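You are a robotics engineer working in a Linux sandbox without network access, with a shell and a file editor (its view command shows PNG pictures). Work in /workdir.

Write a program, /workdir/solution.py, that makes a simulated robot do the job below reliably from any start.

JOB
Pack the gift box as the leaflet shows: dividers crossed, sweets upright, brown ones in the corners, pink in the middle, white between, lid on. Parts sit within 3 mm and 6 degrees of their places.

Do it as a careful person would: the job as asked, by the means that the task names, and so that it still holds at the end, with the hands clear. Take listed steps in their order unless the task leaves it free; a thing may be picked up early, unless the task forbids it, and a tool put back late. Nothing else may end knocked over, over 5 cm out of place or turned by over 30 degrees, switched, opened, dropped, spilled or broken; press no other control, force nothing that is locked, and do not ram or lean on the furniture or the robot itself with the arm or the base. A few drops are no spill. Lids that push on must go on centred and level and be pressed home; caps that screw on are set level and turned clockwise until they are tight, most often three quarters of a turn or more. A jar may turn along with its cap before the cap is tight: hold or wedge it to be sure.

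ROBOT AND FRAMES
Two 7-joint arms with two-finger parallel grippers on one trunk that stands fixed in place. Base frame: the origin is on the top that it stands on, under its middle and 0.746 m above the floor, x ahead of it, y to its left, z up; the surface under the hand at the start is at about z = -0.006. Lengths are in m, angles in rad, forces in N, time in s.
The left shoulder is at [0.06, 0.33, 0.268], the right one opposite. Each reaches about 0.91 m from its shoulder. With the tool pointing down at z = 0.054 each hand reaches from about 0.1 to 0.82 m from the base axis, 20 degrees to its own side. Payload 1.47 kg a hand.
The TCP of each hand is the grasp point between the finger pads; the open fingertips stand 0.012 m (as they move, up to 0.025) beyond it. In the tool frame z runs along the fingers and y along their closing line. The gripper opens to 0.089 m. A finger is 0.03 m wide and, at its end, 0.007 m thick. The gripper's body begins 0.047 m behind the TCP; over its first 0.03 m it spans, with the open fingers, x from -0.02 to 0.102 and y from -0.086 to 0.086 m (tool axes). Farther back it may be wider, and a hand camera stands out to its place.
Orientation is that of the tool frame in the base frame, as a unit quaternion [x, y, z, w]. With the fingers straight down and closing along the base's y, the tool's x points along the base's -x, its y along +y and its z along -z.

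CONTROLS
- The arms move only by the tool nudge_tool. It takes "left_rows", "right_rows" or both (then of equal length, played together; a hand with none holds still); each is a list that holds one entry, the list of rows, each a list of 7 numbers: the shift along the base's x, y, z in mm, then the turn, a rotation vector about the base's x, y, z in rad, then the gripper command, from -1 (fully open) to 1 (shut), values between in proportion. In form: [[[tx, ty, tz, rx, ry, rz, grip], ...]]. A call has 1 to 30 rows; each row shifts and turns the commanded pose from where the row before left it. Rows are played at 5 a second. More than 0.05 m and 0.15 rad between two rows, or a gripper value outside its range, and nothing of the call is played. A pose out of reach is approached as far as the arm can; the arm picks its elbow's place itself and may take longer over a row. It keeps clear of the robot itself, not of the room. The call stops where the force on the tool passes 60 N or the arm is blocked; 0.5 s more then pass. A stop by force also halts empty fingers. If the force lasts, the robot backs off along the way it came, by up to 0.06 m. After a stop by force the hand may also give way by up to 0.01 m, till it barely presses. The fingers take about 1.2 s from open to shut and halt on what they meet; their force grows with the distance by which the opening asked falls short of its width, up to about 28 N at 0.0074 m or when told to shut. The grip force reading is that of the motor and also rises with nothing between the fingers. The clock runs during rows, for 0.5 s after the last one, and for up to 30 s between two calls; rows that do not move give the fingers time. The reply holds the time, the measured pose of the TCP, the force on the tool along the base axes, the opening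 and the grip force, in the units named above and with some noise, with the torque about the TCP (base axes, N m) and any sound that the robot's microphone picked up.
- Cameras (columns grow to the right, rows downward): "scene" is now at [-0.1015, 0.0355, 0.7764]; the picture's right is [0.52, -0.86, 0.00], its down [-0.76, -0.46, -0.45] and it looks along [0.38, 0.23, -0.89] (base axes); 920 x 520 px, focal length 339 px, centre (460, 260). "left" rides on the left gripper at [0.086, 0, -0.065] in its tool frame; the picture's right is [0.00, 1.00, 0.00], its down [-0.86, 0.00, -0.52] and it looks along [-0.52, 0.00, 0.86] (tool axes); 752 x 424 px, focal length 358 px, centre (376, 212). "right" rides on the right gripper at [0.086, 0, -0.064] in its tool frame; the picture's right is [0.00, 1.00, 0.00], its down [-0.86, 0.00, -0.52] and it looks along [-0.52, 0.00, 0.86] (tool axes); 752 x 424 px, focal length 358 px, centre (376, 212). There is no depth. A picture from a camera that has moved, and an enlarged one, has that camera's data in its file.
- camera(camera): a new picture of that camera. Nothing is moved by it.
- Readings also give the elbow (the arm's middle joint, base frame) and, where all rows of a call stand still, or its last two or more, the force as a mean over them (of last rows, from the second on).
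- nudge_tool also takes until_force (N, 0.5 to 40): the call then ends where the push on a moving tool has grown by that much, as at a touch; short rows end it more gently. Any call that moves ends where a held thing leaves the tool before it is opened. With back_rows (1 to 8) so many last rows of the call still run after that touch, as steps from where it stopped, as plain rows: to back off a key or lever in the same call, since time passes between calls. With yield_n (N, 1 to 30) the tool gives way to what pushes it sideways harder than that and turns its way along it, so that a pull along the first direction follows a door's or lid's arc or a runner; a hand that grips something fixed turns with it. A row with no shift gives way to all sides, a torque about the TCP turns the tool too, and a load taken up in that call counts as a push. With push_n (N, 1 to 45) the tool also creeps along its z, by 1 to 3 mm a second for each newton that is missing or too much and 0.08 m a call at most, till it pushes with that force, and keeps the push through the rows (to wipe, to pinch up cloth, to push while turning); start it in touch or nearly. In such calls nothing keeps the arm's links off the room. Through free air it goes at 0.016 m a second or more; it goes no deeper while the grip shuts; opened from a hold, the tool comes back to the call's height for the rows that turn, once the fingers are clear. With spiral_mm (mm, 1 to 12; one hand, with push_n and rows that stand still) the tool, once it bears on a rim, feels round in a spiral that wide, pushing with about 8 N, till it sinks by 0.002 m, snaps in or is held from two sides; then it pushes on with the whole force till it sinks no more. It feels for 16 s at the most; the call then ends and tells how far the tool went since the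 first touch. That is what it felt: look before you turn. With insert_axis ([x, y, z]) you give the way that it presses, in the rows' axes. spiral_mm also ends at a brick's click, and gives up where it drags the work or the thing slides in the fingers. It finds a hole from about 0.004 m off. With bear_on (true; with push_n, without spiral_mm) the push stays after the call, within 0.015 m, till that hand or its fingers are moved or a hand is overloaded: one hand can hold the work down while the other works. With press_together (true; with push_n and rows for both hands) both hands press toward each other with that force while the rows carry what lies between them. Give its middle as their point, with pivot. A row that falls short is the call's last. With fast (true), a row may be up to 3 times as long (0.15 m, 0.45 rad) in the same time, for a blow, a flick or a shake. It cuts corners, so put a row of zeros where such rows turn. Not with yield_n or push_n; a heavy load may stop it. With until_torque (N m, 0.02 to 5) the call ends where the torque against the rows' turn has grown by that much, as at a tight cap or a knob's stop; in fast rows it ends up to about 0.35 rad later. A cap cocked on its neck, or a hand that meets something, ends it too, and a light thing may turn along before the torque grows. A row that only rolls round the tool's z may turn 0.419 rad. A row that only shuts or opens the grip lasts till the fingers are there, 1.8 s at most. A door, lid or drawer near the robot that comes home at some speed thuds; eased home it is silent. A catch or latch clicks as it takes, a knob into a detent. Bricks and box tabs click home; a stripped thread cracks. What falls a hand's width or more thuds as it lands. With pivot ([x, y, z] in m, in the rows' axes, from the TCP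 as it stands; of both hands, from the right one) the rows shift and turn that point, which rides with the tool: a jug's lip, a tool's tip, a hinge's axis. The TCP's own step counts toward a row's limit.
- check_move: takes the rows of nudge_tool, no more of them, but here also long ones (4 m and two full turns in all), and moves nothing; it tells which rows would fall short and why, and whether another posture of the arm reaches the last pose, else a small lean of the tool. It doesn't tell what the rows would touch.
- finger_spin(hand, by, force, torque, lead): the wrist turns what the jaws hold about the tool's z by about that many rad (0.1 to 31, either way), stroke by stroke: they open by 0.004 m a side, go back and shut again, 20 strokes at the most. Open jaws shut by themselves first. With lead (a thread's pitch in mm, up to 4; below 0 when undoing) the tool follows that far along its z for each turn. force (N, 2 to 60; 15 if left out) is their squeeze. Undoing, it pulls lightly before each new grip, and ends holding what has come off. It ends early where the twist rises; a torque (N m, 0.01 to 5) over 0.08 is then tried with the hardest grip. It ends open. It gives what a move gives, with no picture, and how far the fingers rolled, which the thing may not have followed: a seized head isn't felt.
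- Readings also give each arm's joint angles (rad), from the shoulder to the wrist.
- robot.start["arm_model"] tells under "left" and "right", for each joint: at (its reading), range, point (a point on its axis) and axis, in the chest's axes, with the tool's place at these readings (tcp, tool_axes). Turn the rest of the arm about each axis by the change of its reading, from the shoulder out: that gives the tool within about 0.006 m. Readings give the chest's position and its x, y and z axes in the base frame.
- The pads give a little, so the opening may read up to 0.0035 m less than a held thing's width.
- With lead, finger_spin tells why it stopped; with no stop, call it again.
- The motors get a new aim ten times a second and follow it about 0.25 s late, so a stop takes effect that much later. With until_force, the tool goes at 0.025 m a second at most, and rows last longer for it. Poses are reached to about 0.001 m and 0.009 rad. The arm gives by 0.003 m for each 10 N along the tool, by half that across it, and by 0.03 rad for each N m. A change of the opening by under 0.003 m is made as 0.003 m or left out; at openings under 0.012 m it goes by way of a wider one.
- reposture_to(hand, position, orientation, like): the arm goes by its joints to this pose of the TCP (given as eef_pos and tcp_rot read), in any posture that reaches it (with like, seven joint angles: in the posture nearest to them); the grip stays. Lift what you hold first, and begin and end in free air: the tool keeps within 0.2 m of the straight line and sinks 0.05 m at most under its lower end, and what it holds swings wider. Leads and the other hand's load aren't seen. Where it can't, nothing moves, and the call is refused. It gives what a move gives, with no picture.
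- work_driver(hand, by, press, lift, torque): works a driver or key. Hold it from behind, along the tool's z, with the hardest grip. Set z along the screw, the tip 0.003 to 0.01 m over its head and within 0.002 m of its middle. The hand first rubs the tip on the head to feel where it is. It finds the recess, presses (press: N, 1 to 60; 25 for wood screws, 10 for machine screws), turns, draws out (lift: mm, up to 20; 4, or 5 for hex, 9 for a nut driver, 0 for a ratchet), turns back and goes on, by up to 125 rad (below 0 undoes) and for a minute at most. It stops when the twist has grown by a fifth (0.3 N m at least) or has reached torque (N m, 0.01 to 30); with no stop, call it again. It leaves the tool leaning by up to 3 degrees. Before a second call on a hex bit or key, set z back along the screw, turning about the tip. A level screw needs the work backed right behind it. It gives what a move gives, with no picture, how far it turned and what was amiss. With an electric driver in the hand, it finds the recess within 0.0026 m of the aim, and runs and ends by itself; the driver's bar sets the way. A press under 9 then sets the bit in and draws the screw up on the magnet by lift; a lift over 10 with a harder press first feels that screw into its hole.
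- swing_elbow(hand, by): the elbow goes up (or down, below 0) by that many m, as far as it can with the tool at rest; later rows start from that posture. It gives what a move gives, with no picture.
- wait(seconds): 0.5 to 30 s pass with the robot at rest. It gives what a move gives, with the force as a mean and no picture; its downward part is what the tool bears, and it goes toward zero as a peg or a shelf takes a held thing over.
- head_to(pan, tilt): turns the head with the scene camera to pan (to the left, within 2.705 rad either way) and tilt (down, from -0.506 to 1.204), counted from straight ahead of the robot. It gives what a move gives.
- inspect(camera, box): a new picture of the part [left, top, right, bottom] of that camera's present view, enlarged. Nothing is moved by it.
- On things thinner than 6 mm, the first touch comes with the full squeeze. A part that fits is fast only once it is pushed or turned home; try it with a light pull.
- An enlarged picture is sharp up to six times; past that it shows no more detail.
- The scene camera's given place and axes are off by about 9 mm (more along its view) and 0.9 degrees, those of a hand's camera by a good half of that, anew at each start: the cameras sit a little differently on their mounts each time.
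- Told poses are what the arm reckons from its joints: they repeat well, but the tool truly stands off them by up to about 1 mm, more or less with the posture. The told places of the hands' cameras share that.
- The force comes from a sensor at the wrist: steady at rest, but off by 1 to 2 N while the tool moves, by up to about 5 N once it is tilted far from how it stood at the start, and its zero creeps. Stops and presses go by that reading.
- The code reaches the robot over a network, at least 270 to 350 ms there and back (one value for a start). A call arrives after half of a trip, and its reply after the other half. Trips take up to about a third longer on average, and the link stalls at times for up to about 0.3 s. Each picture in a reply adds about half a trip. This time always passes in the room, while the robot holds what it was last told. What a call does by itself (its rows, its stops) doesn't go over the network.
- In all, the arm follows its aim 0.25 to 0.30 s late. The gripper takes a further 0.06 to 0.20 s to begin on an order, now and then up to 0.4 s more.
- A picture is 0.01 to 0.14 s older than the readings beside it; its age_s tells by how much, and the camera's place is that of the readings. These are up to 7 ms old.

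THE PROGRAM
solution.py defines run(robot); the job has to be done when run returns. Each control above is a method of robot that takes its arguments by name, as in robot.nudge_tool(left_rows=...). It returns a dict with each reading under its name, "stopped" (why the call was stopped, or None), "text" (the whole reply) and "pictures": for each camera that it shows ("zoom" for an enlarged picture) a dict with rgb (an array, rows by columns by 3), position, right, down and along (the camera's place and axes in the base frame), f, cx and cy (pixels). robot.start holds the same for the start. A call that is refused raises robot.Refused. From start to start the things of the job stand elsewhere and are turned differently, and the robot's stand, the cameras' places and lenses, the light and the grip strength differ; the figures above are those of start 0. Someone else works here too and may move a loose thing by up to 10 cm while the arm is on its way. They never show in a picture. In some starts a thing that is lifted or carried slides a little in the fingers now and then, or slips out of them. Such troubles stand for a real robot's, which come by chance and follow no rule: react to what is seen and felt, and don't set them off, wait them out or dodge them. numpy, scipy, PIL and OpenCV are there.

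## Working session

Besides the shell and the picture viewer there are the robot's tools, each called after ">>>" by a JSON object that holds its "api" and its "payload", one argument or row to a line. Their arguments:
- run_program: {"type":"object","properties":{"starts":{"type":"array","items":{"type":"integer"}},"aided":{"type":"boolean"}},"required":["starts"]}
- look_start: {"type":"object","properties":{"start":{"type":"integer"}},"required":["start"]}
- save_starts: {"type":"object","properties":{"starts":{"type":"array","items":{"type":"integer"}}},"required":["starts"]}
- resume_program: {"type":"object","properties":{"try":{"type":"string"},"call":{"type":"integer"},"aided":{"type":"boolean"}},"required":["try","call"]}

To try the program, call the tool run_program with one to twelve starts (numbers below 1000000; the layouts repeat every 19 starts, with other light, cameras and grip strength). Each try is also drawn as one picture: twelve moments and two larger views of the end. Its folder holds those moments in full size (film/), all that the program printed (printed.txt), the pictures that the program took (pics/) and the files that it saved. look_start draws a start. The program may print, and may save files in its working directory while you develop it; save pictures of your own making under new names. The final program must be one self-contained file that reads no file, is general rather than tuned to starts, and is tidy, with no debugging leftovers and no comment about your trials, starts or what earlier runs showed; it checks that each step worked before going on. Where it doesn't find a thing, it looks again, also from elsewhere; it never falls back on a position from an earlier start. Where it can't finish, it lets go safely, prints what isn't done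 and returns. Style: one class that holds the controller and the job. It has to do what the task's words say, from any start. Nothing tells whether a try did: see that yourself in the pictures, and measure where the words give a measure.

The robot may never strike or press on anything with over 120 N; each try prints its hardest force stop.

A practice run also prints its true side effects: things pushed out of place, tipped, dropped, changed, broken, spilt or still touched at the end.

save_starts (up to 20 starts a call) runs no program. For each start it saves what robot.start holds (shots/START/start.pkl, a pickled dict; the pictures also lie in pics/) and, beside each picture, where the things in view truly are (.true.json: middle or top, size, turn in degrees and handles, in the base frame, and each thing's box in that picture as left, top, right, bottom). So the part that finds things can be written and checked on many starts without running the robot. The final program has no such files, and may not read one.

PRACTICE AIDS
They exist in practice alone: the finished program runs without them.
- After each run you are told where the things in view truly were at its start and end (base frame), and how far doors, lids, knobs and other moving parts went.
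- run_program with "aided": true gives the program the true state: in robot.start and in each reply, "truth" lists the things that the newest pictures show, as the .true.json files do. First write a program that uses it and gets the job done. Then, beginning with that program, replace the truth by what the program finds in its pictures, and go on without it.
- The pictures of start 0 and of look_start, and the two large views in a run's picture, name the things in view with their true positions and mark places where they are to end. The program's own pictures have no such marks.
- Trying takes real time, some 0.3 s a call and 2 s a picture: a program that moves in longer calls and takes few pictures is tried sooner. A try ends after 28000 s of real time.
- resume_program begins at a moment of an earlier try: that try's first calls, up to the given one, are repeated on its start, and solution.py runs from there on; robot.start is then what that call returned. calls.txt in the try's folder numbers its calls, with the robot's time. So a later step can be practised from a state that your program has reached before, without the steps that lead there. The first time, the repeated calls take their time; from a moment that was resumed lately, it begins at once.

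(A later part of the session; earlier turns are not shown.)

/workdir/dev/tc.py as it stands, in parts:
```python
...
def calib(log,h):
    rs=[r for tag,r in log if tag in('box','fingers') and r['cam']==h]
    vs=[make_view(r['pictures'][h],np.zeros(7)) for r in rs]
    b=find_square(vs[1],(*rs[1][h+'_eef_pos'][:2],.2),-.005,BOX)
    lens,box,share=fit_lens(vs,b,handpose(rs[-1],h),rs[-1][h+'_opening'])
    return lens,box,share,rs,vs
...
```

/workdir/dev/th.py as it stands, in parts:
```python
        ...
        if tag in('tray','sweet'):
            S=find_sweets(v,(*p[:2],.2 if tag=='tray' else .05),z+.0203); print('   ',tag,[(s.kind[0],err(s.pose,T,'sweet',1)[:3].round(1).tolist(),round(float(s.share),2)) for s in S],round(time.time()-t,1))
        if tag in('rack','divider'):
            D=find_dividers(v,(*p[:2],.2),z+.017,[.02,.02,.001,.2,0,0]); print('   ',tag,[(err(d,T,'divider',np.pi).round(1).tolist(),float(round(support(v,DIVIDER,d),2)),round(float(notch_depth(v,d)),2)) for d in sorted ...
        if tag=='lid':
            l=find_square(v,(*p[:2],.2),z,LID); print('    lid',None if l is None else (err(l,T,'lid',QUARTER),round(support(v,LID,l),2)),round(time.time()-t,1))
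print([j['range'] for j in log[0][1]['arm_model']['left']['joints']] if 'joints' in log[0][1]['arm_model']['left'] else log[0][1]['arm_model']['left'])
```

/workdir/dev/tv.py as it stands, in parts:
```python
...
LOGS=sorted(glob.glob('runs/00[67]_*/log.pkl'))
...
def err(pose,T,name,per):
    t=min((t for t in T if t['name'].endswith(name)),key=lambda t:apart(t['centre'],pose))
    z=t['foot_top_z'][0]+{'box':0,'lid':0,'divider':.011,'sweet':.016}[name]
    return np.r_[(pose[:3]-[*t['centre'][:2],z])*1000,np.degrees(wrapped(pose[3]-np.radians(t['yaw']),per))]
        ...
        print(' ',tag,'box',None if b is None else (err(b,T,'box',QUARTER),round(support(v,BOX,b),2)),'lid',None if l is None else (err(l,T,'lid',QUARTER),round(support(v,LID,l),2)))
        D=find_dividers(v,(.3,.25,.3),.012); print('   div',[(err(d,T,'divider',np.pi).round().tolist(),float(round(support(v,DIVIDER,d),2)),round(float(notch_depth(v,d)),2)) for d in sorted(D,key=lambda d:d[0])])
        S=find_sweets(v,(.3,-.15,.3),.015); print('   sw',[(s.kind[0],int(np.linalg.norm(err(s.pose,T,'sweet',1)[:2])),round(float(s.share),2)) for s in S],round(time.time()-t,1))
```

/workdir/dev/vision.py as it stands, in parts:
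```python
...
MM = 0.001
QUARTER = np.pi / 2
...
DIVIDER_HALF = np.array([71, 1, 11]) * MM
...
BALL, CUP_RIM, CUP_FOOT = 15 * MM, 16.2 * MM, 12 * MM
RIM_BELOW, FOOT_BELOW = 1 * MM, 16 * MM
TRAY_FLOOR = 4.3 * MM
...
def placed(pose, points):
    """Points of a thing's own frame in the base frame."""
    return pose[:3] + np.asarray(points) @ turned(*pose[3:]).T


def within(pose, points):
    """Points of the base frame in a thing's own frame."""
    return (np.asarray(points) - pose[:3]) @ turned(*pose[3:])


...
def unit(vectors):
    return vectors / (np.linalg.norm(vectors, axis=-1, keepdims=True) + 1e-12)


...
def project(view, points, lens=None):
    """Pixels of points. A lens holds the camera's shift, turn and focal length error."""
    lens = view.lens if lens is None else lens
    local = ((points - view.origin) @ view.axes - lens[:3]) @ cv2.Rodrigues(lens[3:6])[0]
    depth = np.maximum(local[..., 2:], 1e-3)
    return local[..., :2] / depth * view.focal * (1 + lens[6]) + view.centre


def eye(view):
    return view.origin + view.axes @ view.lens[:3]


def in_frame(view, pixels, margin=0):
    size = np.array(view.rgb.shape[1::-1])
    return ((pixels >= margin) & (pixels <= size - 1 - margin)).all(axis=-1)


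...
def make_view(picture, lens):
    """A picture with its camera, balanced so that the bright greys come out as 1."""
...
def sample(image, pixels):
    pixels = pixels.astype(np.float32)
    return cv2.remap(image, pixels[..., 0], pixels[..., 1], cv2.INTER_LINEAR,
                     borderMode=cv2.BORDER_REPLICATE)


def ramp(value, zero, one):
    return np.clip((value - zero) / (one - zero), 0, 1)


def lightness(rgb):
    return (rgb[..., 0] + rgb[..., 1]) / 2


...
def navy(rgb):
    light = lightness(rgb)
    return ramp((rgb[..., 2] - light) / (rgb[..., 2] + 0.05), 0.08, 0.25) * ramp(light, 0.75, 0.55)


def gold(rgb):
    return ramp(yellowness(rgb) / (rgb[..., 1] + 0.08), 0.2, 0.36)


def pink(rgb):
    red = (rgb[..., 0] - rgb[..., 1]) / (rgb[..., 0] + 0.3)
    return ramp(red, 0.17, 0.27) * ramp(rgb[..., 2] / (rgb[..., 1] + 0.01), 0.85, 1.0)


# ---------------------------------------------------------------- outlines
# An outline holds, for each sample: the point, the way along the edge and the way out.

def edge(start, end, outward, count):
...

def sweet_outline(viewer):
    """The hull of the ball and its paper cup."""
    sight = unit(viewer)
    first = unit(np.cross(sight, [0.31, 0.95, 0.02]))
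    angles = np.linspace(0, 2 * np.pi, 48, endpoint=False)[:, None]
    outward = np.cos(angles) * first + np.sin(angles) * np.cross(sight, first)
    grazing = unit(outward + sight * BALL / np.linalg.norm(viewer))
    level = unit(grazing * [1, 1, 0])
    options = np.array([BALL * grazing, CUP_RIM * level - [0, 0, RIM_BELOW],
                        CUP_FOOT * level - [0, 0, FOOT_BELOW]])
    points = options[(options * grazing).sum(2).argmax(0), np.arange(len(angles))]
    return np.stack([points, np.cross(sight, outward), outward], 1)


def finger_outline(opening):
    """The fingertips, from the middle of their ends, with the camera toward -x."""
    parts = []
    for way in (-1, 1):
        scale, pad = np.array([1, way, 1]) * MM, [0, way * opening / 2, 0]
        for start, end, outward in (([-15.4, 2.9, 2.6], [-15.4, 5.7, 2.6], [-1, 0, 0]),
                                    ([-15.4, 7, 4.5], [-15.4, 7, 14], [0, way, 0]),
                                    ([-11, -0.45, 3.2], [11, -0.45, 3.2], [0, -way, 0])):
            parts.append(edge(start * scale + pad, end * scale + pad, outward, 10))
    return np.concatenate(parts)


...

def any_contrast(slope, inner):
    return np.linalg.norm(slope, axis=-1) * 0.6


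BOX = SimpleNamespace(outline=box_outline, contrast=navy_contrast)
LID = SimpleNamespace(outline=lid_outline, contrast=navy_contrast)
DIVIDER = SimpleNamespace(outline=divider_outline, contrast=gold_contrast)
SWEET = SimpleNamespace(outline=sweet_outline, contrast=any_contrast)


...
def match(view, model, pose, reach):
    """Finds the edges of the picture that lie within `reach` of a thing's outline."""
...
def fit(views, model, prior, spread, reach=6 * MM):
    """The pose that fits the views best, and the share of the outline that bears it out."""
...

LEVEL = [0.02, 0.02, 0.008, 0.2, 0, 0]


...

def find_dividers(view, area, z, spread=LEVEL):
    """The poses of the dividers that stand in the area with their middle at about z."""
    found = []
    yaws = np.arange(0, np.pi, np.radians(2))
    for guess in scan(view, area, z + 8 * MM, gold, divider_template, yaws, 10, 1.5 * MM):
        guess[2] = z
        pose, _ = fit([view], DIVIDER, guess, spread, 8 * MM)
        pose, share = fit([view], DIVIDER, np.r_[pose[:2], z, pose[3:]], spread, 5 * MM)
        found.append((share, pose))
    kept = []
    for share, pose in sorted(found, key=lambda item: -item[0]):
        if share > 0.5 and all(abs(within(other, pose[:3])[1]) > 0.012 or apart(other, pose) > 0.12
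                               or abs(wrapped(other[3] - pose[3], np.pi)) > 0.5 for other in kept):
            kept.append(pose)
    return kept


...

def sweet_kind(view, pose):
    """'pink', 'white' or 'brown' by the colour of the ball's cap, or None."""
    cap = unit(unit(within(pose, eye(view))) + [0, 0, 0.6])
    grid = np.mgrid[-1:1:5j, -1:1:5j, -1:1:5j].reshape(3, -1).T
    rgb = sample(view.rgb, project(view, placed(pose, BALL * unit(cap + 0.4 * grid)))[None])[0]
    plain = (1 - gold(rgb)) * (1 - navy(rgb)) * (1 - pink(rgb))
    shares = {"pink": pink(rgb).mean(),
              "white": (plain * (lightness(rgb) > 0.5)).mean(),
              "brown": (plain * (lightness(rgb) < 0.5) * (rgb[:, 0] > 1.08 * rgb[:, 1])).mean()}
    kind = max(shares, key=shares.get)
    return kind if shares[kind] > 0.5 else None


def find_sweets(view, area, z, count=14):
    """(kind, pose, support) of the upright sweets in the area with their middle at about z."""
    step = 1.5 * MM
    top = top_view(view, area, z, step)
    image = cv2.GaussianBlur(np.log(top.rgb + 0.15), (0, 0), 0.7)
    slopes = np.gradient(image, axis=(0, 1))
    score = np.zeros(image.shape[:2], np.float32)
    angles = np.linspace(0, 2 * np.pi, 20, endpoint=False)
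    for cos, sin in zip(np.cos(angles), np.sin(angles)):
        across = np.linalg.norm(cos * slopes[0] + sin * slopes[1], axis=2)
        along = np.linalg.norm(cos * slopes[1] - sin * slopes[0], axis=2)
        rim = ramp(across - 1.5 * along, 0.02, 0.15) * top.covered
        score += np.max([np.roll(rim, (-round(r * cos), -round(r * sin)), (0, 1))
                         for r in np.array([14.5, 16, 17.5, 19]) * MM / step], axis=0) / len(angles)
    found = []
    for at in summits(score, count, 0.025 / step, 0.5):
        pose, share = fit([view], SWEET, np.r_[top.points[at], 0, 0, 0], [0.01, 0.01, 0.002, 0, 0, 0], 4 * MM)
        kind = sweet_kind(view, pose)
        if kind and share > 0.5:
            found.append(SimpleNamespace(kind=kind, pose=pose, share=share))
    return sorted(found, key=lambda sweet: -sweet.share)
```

```bash
cd /workdir && python - <<'E'
s=open('dev/vision.py').read()
s=s.replace("(rgb[..., 1] + 0.08), 0.2, 0.36)","(rgb[..., 1] + 0.08), 0.13, 0.25)")
s=s.replace("RIM_BELOW, FOOT_BELOW = 1 * MM, 16 * MM","RIM_BELOW, FOOT_BELOW = 1.5 * MM, 16.8 * MM")
a=s.index('def sweet_outline'); b=s.index('def finger_outline')
s=s[:a]+'''def round_outline(viewer, points_for):
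    """The outline of a sweet, whose points follow from the normals that graze its ball."""
    sight = unit(viewer)
    first = unit(np.cross(sight, [0.31, 0.95, 0.02]))
    angles = np.linspace(0, 2 * np.pi, 60, endpoint=False)[:, None]
    outward = np.cos(angles) * first + np.sin(angles) * np.cross(sight, first)
    grazing = unit(outward + sight * BALL / np.linalg.norm(viewer))
    return np.stack([points_for(grazing, unit(grazing * [1, 1, 0])), np.cross(sight, outward), outward], 1)


def hull_outline(viewer):
    """The hull of a sweet's ball and its paper cup."""
    def points_for(grazing, level):
        options = np.array([BALL * grazing, CUP_RIM * level - [0, 0, RIM_BELOW],
                            CUP_FOOT * level - [0, 0, FOOT_BELOW]])
        return options[(options * grazing).sum(2).argmax(0), np.arange(len(level))]
    return round_outline(viewer, points_for)


def ball_outline(viewer):
    """What the paper cup leaves to be seen of a sweet's ball."""
    def points_for(grazing, level):
        covered = BALL * grazing[:, 2:] < -RIM_BELOW
        return np.where(covered, BALL * level - [0, 0, RIM_BELOW], BALL * grazing)
    return round_outline(viewer, points_for)


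'''+s[b:]
a=s.index('def any_contrast'); b=s.index('BOX = Simple')
s=s[:a]+'''def brown_contrast(slope, inner):
    return (slope[..., 2] - 0.4 * slope[..., 0]) / (0.5 * lightness(inner) + 0.15) * ramp(brown(inner), 0.0, 0.5)


def white_contrast(slope, inner):
    return np.maximum(-lightness(slope), 0.5 * lightness(slope)) * ramp(lightness(inner), 0.25, 0.45)


def pink_contrast(slope, inner):
    return (2 * slope[..., 1] - 1.5 * slope[..., 0] - 0.5 * slope[..., 2]) * 1.5 * ramp(pink(inner), 0.0, 0.3)


'''+s[b:]
s=s.replace('''SWEET = SimpleNamespace(outline=sweet_outline, contrast=any_contrast)
''','''SWEETS = {"brown": SimpleNamespace(outline=hull_outline, contrast=brown_contrast),
          "white": SimpleNamespace(outline=ball_outline, contrast=white_contrast),
          "pink": SimpleNamespace(outline=ball_outline, contrast=pink_contrast)}
''')
s=s.replace('''

# ---------------------------------------------------------------- outlines''','''

def brown(rgb):
    return ramp(lightness(rgb), 0.55, 0.4) * ramp((rgb[..., 0] + 0.02) / (rgb[..., 2] + 0.02), 0.9, 1.15)


# ---------------------------------------------------------------- outlines''')
a=s.index('def sweet_kind'); b=s.index('def find_sweets')
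s=s[:a]+'''def sweet_kind(view, pose):
    """'pink', 'white' or 'brown' by the colour of the ball's cap, or None."""
    cap = unit(unit(within(pose, eye(view))) + [0, 0, 0.6])
    grid = np.mgrid[-1:1:5j, -1:1:5j, -1:1:5j].reshape(3, -1).T
    rgb = sample(view.rgb, project(view, placed(pose, BALL * unit(cap + 0.4 * grid)))[None])[0]
    plain = (1 - gold(rgb)) * (1 - navy(rgb)) * (1 - pink(rgb))
    shares = {"pink": pink(rgb).mean(),
              "white": (plain * (lightness(rgb) > 0.5)).mean(),
              "brown": (plain * brown(rgb) * (rgb[:, 0] > 1.08 * rgb[:, 1])).mean()}
    kind = max(shares, key=shares.get)
    return kind if shares[kind] > 0.5 else None


'''+s[b:]
a=s.index('        pose, share = fit([view], SWEET'); b=s.index('            found.append(SimpleNamespace(kind')
s=s[:a]+'''        guess = np.r_[top.points[at], 0, 0, 0]
        kind = sweet_kind(view, guess)
        if kind is None:
            continue
        pose, share = fit([view], SWEETS[kind], guess, [0.01, 0.01, 0.001, 0, 0, 0], 4 * MM)
        if share > 0.5:
'''+s[b:]
s=s.replace('''        pose, _ = fit([view], DIVIDER, guess, spread, 8 * MM)
        pose, share = fit([view], DIVIDER, np.r_[pose[:2], z, pose[3:]], spread, 5 * MM)
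''','''        guess[[0, 1, 3]] = fit([view], DIVIDER, guess, SLIDING, 8 * MM)[0][[0, 1, 3]]
        pose, share = fit([view], DIVIDER, slid_to_ends(view, guess), spread, 4 * MM)
''')
s=s.replace('''def find_dividers(view, area, z, spread=LEVEL):''','''def slid_to_ends(view, pose):
    """A divider's pose, slid along its length until its top edge covers the most gold."""
    ticks = np.arange(-151, 152) * MM
    pixels = project(view, placed(pose, np.outer(ticks, [1, 0, 0]) + [0, 0, DIVIDER_HALF[2] - 0.5 * MM]))
    rgb = sample(view.rgb, pixels[None])[0]
    votes = (2 * ramp(gold(rgb), 0, 0.6) - 1) * (in_frame(view, pixels) & (lightness(rgb) > 0.3))
    sums = np.convolve(votes, np.ones(143), "valid")
    shift = np.median(ticks[71:-71][sums > sums.max() - 0.5])
    return np.r_[placed(pose, [shift, 0, 0]), pose[3:]]


def find_dividers(view, area, z, spread):''')
s=s.replace("LEVEL = [0.02, 0.02, 0.008, 0.2, 0, 0]","LEVEL = [0.02, 0.02, 0.008, 0.2, 0, 0]\nSLIDING = [0.02, 0.02, 0, 0.2, 0, 0]")
open('dev/vision.py','w').write(s)
s=open('dev/tv.py').read()
s=s.replace("'sweet':.016}","'sweet':.0168}").replace("(.3,.25,.3),.012)","(.3,.25,.3),.012,LEVEL)")
open('dev/tv.py','w').write(s)
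s=open('dev/th.py').read()
s=s[:s.index("print([j['range']")].replace('z+.0203','z+.0211').replace('[.02,.02,.001,.2,0,0]','[.02,.02,.0003,.2,0,0]').replace("err(s.pose,T,'sweet',1)[:3].round(1).tolist()","*err(s.pose,T,'sweet',1)[:3].round(1).tolist()")
open('dev/th.py','w').write(s)
E
python dev/th.py | sed "s/[,']//g" | grep -v "right\|left\|lid"; python dev/tv.py scenezoom | grep -v scenezoom | sed "s/[,']//g; s/\.0\b//g"
```

```text
runs/006_start16/log.pkl
    tray [(b 1.2 0.9 -2.0 1.0) (b 1.8 0.9 -2.0 1.0) (w 1.2 0.2 -3.7 1.0) (b -0.1 0.3 -1.8 1.0) (p 1.3 -1.8 -2.9 1.0) (w 0.8 -0.8 -4.2 0.98) (w 1.8 -0.5 -1.5 0.93) (w 1.0 -0.6 -2.0 0.75)] 0.2
    sweet [(b 2.7 0.3 -1.5 1.0)] 0.0
    sweet [(w 2.2 -0.9 -2.0 0.97)] 0.0
    sweet [(p 1.4 -1.2 -2.6 1.0)] 0.0
    rack [([0.7 1.6 0.5 0.1] 0.9 1.19) ([0.6 0.9 0.4 0.1] 0.88 1.29) ([0.8 1.7 0.4 0.1] 0.96 0.01) ([1.4 0.9 0.3 0.0] 0.82 0.02)] 0.8
    divider [([0.1 1.8 0.6 0.1] 0.83 2.3) ([-0.0 0.9 0.4 0.0] 0.88 1.23) ([-0.1 1.4 0.6 0.1] 0.77 0.04) ([0.2 1.4 0.3 0.1] 1.0 0.04)] 0.8
runs/007_start0/log.pkl
    tray [(b 1.5 0.7 -3.5 1.0) (w 1.2 0.1 -4.4 1.0) (w 1.2 0.4 -2.0 1.0) (w 1.7 0.3 -2.2 1.0) (b -0.2 0.9 -2.7 1.0) (w 1.8 -0.8 -3.9 0.98) (b 0.0 -0.7 -1.7 0.97) (p 1.2 -0.9 -2.4 0.97) (b -0.7 -0.7 -0.5 0.92)] 0.2
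    sweet [(b 3.1 0.0 -2.9 1.0)] 0.0
    sweet [(w 1.7 0.0 -2.1 1.0)] 0.0
    sweet [(p 1.8 -0.5 -2.7 0.98)] 0.0
    rack [([-0.3 0.0 -0.4 0.1] 0.91 1.12) ([-0.5 0.0 -0.4 0.2] 0.96 1.02) ([-1.3 1.2 -0.2 0.3] 0.95 0.02) ([0.7 0.1 -0.4 0.0] 0.88 0.03)] 0.8
    divider [([-0.5 -0.1 -0.5 0.1] 0.87 0.95) ([-0.7 -0.1 -0.4 0.1] 0.9 1.15) ([-0.9 -0.1 -0.4 0.1] 0.91 0.03) ([-1.0 1.8 -0.1 0.3] 0.96 0.03)] 0.7
runs/007_start11/log.pkl
    tray [(b 0.4 -0.9 -2.7 1.0) (b 0.8 0.4 -3.3 1.0) (w 1.1 -0.1 -4.4 1.0) (w 1.7 -1.3 -3.7 1.0) (w 1.0 1.3 -3.0 1.0) (w 1.5 0.0 -2.6 1.0) (p 1.6 -0.1 -3.1 1.0) (b 0.2 -0.7 -1.0 0.89)] 0.2
    sweet [(b 2.1 -0.7 -2.5 0.95)] 0.0
    sweet [(w 1.0 -0.5 -2.3 1.0)] 0.0
    sweet [(p 1.0 -1.2 -3.0 1.0)] 0.0
    rack [([-1.0 -0.3 -0.5 0.2] 0.87 1.14) ([-1.1 -0.1 -0.7 0.2] 0.91 1.19) ([-0.1 0.9 -0.6 0.1] 0.96 0.02) ([0.2 0.2 -0.7 0.2] 0.95 0.03)] 0.7
    divider [([-1.0 -0.2 -0.3 0.2] 0.86 1.02) ([-1.1 -0.0 -0.4 0.2] 0.87 1.04) ([-0.2 0.3 -0.4 0.2] 0.79 0.05) ([-0.4 1.7 -0.6 0.1] 0.96 0.02)] 0.7
runs/007_start2/log.pkl
    tray [(b 0.2 0.3 -2.2 1.0) (b -0.4 -1.9 -1.9 1.0) (w 0.8 0.6 -4.2 1.0) (w 1.4 0.0 -3.3 1.0) (p 1.0 -1.2 -2.8 1.0) (b -0.4 -0.3 -1.0 1.0) (w 0.6 -1.0 -4.5 0.98) (w 1.1 -1.1 -3.2 0.97)] 0.2
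    sweet [(b 1.4 -0.2 -2.1 1.0)] 0.0
    sweet [(w 1.2 -0.7 -2.4 1.0)] 0.0
    sweet [(p 0.8 -1.2 -3.0 1.0)] 0.0
    rack [([-0.2 0.1 0.4 0.6] 0.88 1.31) ([-0.1 0.8 0.4 0.5] 0.87 1.24) ([0.4 1.0 0.5 0.7] 1.0 0.04) ([0.9 0.4 0.6 0.4] 0.92 0.05)] 0.8
    divider [([-1.1 4.1 0.5 0.8] 0.67 0.44) ([0.1 0.7 0.8 0.6] 0.88 1.27) ([0.1 0.4 0.6 0.6] 0.82 0.02) ([0.4 0.8 0.4 0.6] 1.0 0.05)] 0.8
runs/007_start29/log.pkl
    tray [(b 1.4 0.5 -4.2 1.0) (p 0.8 -0.9 -2.6 0.98) (b -0.7 0.3 -1.2 0.97) (w 1.4 -1.0 -4.0 0.97) (w 0.4 -1.2 -3.6 0.9) (b 0.4 1.4 -2.7 0.9) (b -1.3 -0.2 -0.3 0.81) (w -0.4 1.4 -0.3 0.8) (w -0.6 0.6 0.2 0.78)] 0.2
    sweet [(b 2.7 -1.2 -3.8 1.0)] 0.0
    sweet [(w 2.3 -1.8 -2.8 0.95)] 0.0
    sweet [(p 1.4 -1.5 -2.3 1.0)] 0.0
    rack [([-0.6 1.0 -0.0 -0.8] 0.9 1.09) ([-0.8 0.5 -0.5 -0.7] 0.91 1.45) ([-0.6 0.2 -0.4 -0.7] 0.97 0.01) ([-0.1 0.7 -0.4 -0.7] 0.92 0.02)] 0.9
    divider [([-0.4 0.9 0.2 -0.7] 0.87 0.97) ([-0.7 0.4 -0.2 -0.7] 0.88 1.62) ([-0.7 0.1 -0.2 -0.7] 0.76 0.03) ([-0.6 1.0 -0.4 -0.7] 1.0 0.02)] 0.8
runs/007_start5/log.pkl
    tray [(b 0.1 -0.3 -1.6 1.0) (b 0.4 0.8 -1.8 1.0) (w 1.2 1.7 -2.4 1.0) (w 0.9 0.8 -2.6 1.0) (b -0.9 0.5 -0.3 1.0) (w 0.7 -0.1 -3.9 0.98) (p 1.1 0.3 -1.9 0.98) (w 1.0 -0.7 -2.5 0.95)] 0.2
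    sweet [(b 1.7 -0.4 -1.6 1.0)] 0.0
    sweet [(w 1.6 0.2 -2.2 1.0)] 0.0
    sweet [(p 2.2 -0.9 -2.9 0.97)] 0.0
    rack [([-1.9 0.1 -0.4 0.0] 0.88 0.9) ([-1.4 0.5 -0.2 -0.1] 0.82 0.92) ([-1.2 1.4 -0.1 0.1] 0.92 0.02) ([0.1 0.5 -0.4 -0.2] 0.91 0.06)] 0.8
    divider [([-2.1 -0.4 -0.3 -0.1] 0.87 1.02) ([-1.5 -0.1 -0.2 -0.1] 0.87 0.92) ([-1.2 -0.5 -0.5 -0.1] 0.83 0.04) ([-0.9 1.9 -0.1 0.0] 0.95 0.04)] 0.8
runs/007_start7/log.pkl
    tray [(w 0.7 -1.6 -2.7 1.0) (b 0.5 0.6 -1.7 1.0) (p 1.4 -1.1 -2.1 1.0) (w 1.2 -0.2 -1.8 0.97) (w 1.1 -0.4 -1.5 0.97) (w 0.9 -0.4 -3.2 0.95) (b 0.3 0.1 0.7 0.72) (b -0.6 -0.2 1.0 0.67)] 0.2
    sweet [(b 1.2 -0.2 -1.1 1.0)] 0.0
    sweet [(w 1.3 -0.9 -1.3 1.0)] 0.0
    sweet [(p 1.9 -1.1 -2.3 1.0)] 0.0
    rack [([0.4 0.6 1.0 0.1] 0.9 1.11) ([0.1 0.0 0.6 0.2] 0.94 0.99) ([0.2 0.5 0.5 0.2] 1.0 0.02) ([0.8 0.3 0.5 0.2] 0.92 0.05)] 0.8
    divider [([-0.0 1.0 0.6 0.1] 0.87 1.08) ([-0.3 0.4 0.5 0.1] 0.88 0.99) ([-0.3 0.1 0.8 0.1] 0.83 0.03) ([-0.1 2.5 0.7 0.3] 0.96 0.03)] 0.8
runs/006_start16/log.pkl
   div [([-2 -4 17 1] 0.71 0.2) ([10 5 -7 1] 0.9 0.1)]
   sw [(b 13 1) (w 13 0.9) (b 12 0.83) (b 12 0.82)] 1.7
   div []
   sw [(b 13 1) (b 12 0.93) (b 13 0.92) (b 12 0.88) (w 13 0.88) (p 14 0.78) (w 13 0.77) (w 14 0.75) (w 13 0.73)] 1.5
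runs/007_start0/log.pkl
   div [([6 7 -11 -1] 0.91 0.82) ([7 7 -12 -1] 0.91 0.91) ([7 6 -12 -1] 0.91 0.09) ([9 7 -14 -1] 0.9 0.11)]
   sw [(p 8 0.83) (b 6 0.72) (b 7 0.72) (b 5 0.65) (w 6 0.65) (w 6 0.63) (w 8 0.6)] 1.6
   div []
   sw [(b 6 0.72) (b 7 0.68) (b 9 0.68) (w 6 0.63) (w 6 0.62) (p 9 0.62) (b 5 0.6) (w 6 0.6) (w 9 0.55)] 1.7
runs/007_start11/log.pkl
   div [([9 -8 1 1] 0.92 0.99) ([9 -8 -0 1] 0.92 1.23) ([11 -8 -0 1] 0.9 0.05) ([11 -8 0 1] 0.91 0.04)]
   sw [] 1.3
   div []
   sw [(b 16 1) (b 15 1) (w 16 1) (w 14 1) (w 16 1) (b 16 1) (b 14 0.98) (w 15 0.97) (p 16 0.95)] 1.4
runs/007_start2/log.pkl
   div [([17 -22 -0 -0] 0.58 0.05) ([19 -7 -7 -0] 0.9 0.1) ([19 -8 -7 -0] 0.88 0.06)]
   sw [(w 15 0.98) (w 16 0.98) (b 15 0.97)] 1.5
   div []
   sw [(w 15 1) (b 14 0.98) (b 15 0.98) (b 15 0.95) (w 16 0.95) (p 17 0.95) (w 15 0.93) (w 15 0.9) (b 13 0.83)] 1.4
runs/007_start29/log.pkl
   div [([-2 5 6 0] 0.92 0.75) ([-1 5 3 0] 0.91 1.01) ([-1 5 3 0] 0.87 0.03) ([0 7 1 0] 0.87 0.03)]
   sw [] 1.5
   div []
   sw [(b 6 1) (b 7 1) (p 8 1) (b 7 1) (b 6 1) (w 7 0.85) (w 6 0.78) (w 6 0.75) (w 7 0.75)] 1.6
runs/007_start5/log.pkl
   div [([6 -7 -6 -0] 0.87 0.87) ([6 -7 -6 -0] 0.9 0.88) ([7 -8 -6 -0] 0.86 0.05) ([7 -8 -7 -0] 0.9 0.04)]
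   sw [] 1.5
   div []
   sw [(b 7 1) (b 7 1) (b 8 1) (b 8 1) (w 8 0.97) (p 8 0.95) (w 8 0.9) (w 8 0.88) (w 8 0.75)] 1.4
runs/007_start7/log.pkl
   div [([-14 3 6 1] 0.91 1.12) ([-13 4 4 1] 0.88 1.36) ([-13 5 3 1] 0.87 0.07) ([-13 6 3 1] 0.88 0.05)]
   sw [(b 7 1) (b 8 1)] 1.4
   div []
   sw [(b 5 1) (b 6 1) (b 7 1) (b 7 1) (w 7 1) (p 6 1) (w 7 0.98) (w 6 0.95) (w 8 0.93)] 1.5
```

```bash
cd /workdir && cat > dev/t5.py <<'E'
from tc import *
import vision
np.set_printoptions(precision=2)
data=[]
for f in LOGS:
    log=pickle.load(open(f,'rb'))
    L,B,share,rs,vs=calib(log,'right'); e=err(B,rs[2]['truth'],'box',QUARTER)
    for tag,r in log:
        if tag!='sweet': continue
        v=make_view(r['pictures']['right'],L)
        for s in find_sweets(v,(*r['right_eef_pos'][:2],.1),B[2]+.021):
            if s.share>.9: data.append((v,s,B[2],log[1][1]['truth'],e))
print(len(data))
def setp(p): vision.BALL,vision.CUP_RIM,vision.CUP_FOOT,vision.RIM_BELOW,vision.FOOT_BELOW=np.array(p)*MM
for p in [(14.6,15.9,11.8,1.5,16.8),(14.6,15.9,11.8,1.5,16.3),(14.6,16.2,11.5,1.5,16.8),(14.6,15.9,11.5,2.5,17.3),(14.6,15.9,11,2,16.8)]:
    setp(p); out={k:[] for k in SWEETS}
    for v,s,z,T,e in data:
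        g=s.pose.copy(); g[2]=z+.0043+p[4]*MM
        q,sh=fit([v],SWEETS[s.kind],g,[.01,.01,.003,0,0,0],.003)
        q0,sh=fit([v],SWEETS[s.kind],g,[.01,.01,0,0,0,0],.003)
        m=match(v,SWEETS[s.kind],q,.0012); d=q0[:2]-eye(v)[:2]; ee=err(q0,T,'sweet',1)[:2]-e[:2]
        out[s.kind].append([*ee,(q[2]-g[2])*1000,np.std(m.offset),ee@d/max(.05,np.linalg.norm(d))])
    print(p)
    for k,o in out.items(): print('  ',k,np.mean(o,0),np.std(o,0))
E
python dev/t5.py
```

```text
66
(14.6, 15.9, 11.8, 1.5, 16.8)
   brown [ 0.24 -0.01  0.21  0.52  0.27] [0.5  0.52 0.67 0.12 0.48]
   white [-0.2   0.18  0.26  0.52 -0.23] [0.49 0.49 0.61 0.13 0.47]
   pink [-0.36  0.17 -0.14  0.43 -0.43] [0.49 0.34 0.37 0.09 0.48]
(14.6, 15.9, 11.8, 1.5, 16.3)
   brown [ 0.35 -0.1   0.94  0.52  0.42] [0.52 0.55 0.62 0.11 0.49]
   white [-0.03  0.07  0.75  0.52  0.02] [0.48 0.51 0.61 0.13 0.45]
   pink [-0.08 -0.02  0.35  0.43 -0.08] [0.49 0.33 0.37 0.09 0.48]
(14.6, 16.2, 11.5, 1.5, 16.8)
   brown [ 0.2  -0.01 -0.99  0.65  0.23] [0.51 0.51 1.09 0.1  0.47]
   white [-0.2   0.18  0.26  0.52 -0.23] [0.49 0.49 0.61 0.13 0.47]
   pink [-0.36  0.17 -0.14  0.43 -0.43] [0.49 0.34 0.37 0.09 0.48]
(14.6, 15.9, 11.5, 2.5, 17.3)
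   brown [ 0.11  0.07 -0.02  0.49  0.09] [0.48 0.5  0.63 0.13 0.47]
   white [-0.23  0.2  -0.83  0.48 -0.28] [0.48 0.49 0.5  0.11 0.45]
   pink [-0.46  0.23 -1.61  0.42 -0.55] [0.49 0.34 0.36 0.1  0.46]
(14.6, 15.9, 11, 2, 16.8)
   brown [0.16 0.01 1.07 0.57 0.17] [0.48 0.52 0.75 0.1  0.46]
   white [-0.13  0.13 -0.03  0.49 -0.12] [0.47 0.49 0.53 0.12 0.44]
   pink [-0.28  0.11 -0.62  0.42 -0.32] [0.48 0.33 0.37 0.09 0.47]
```

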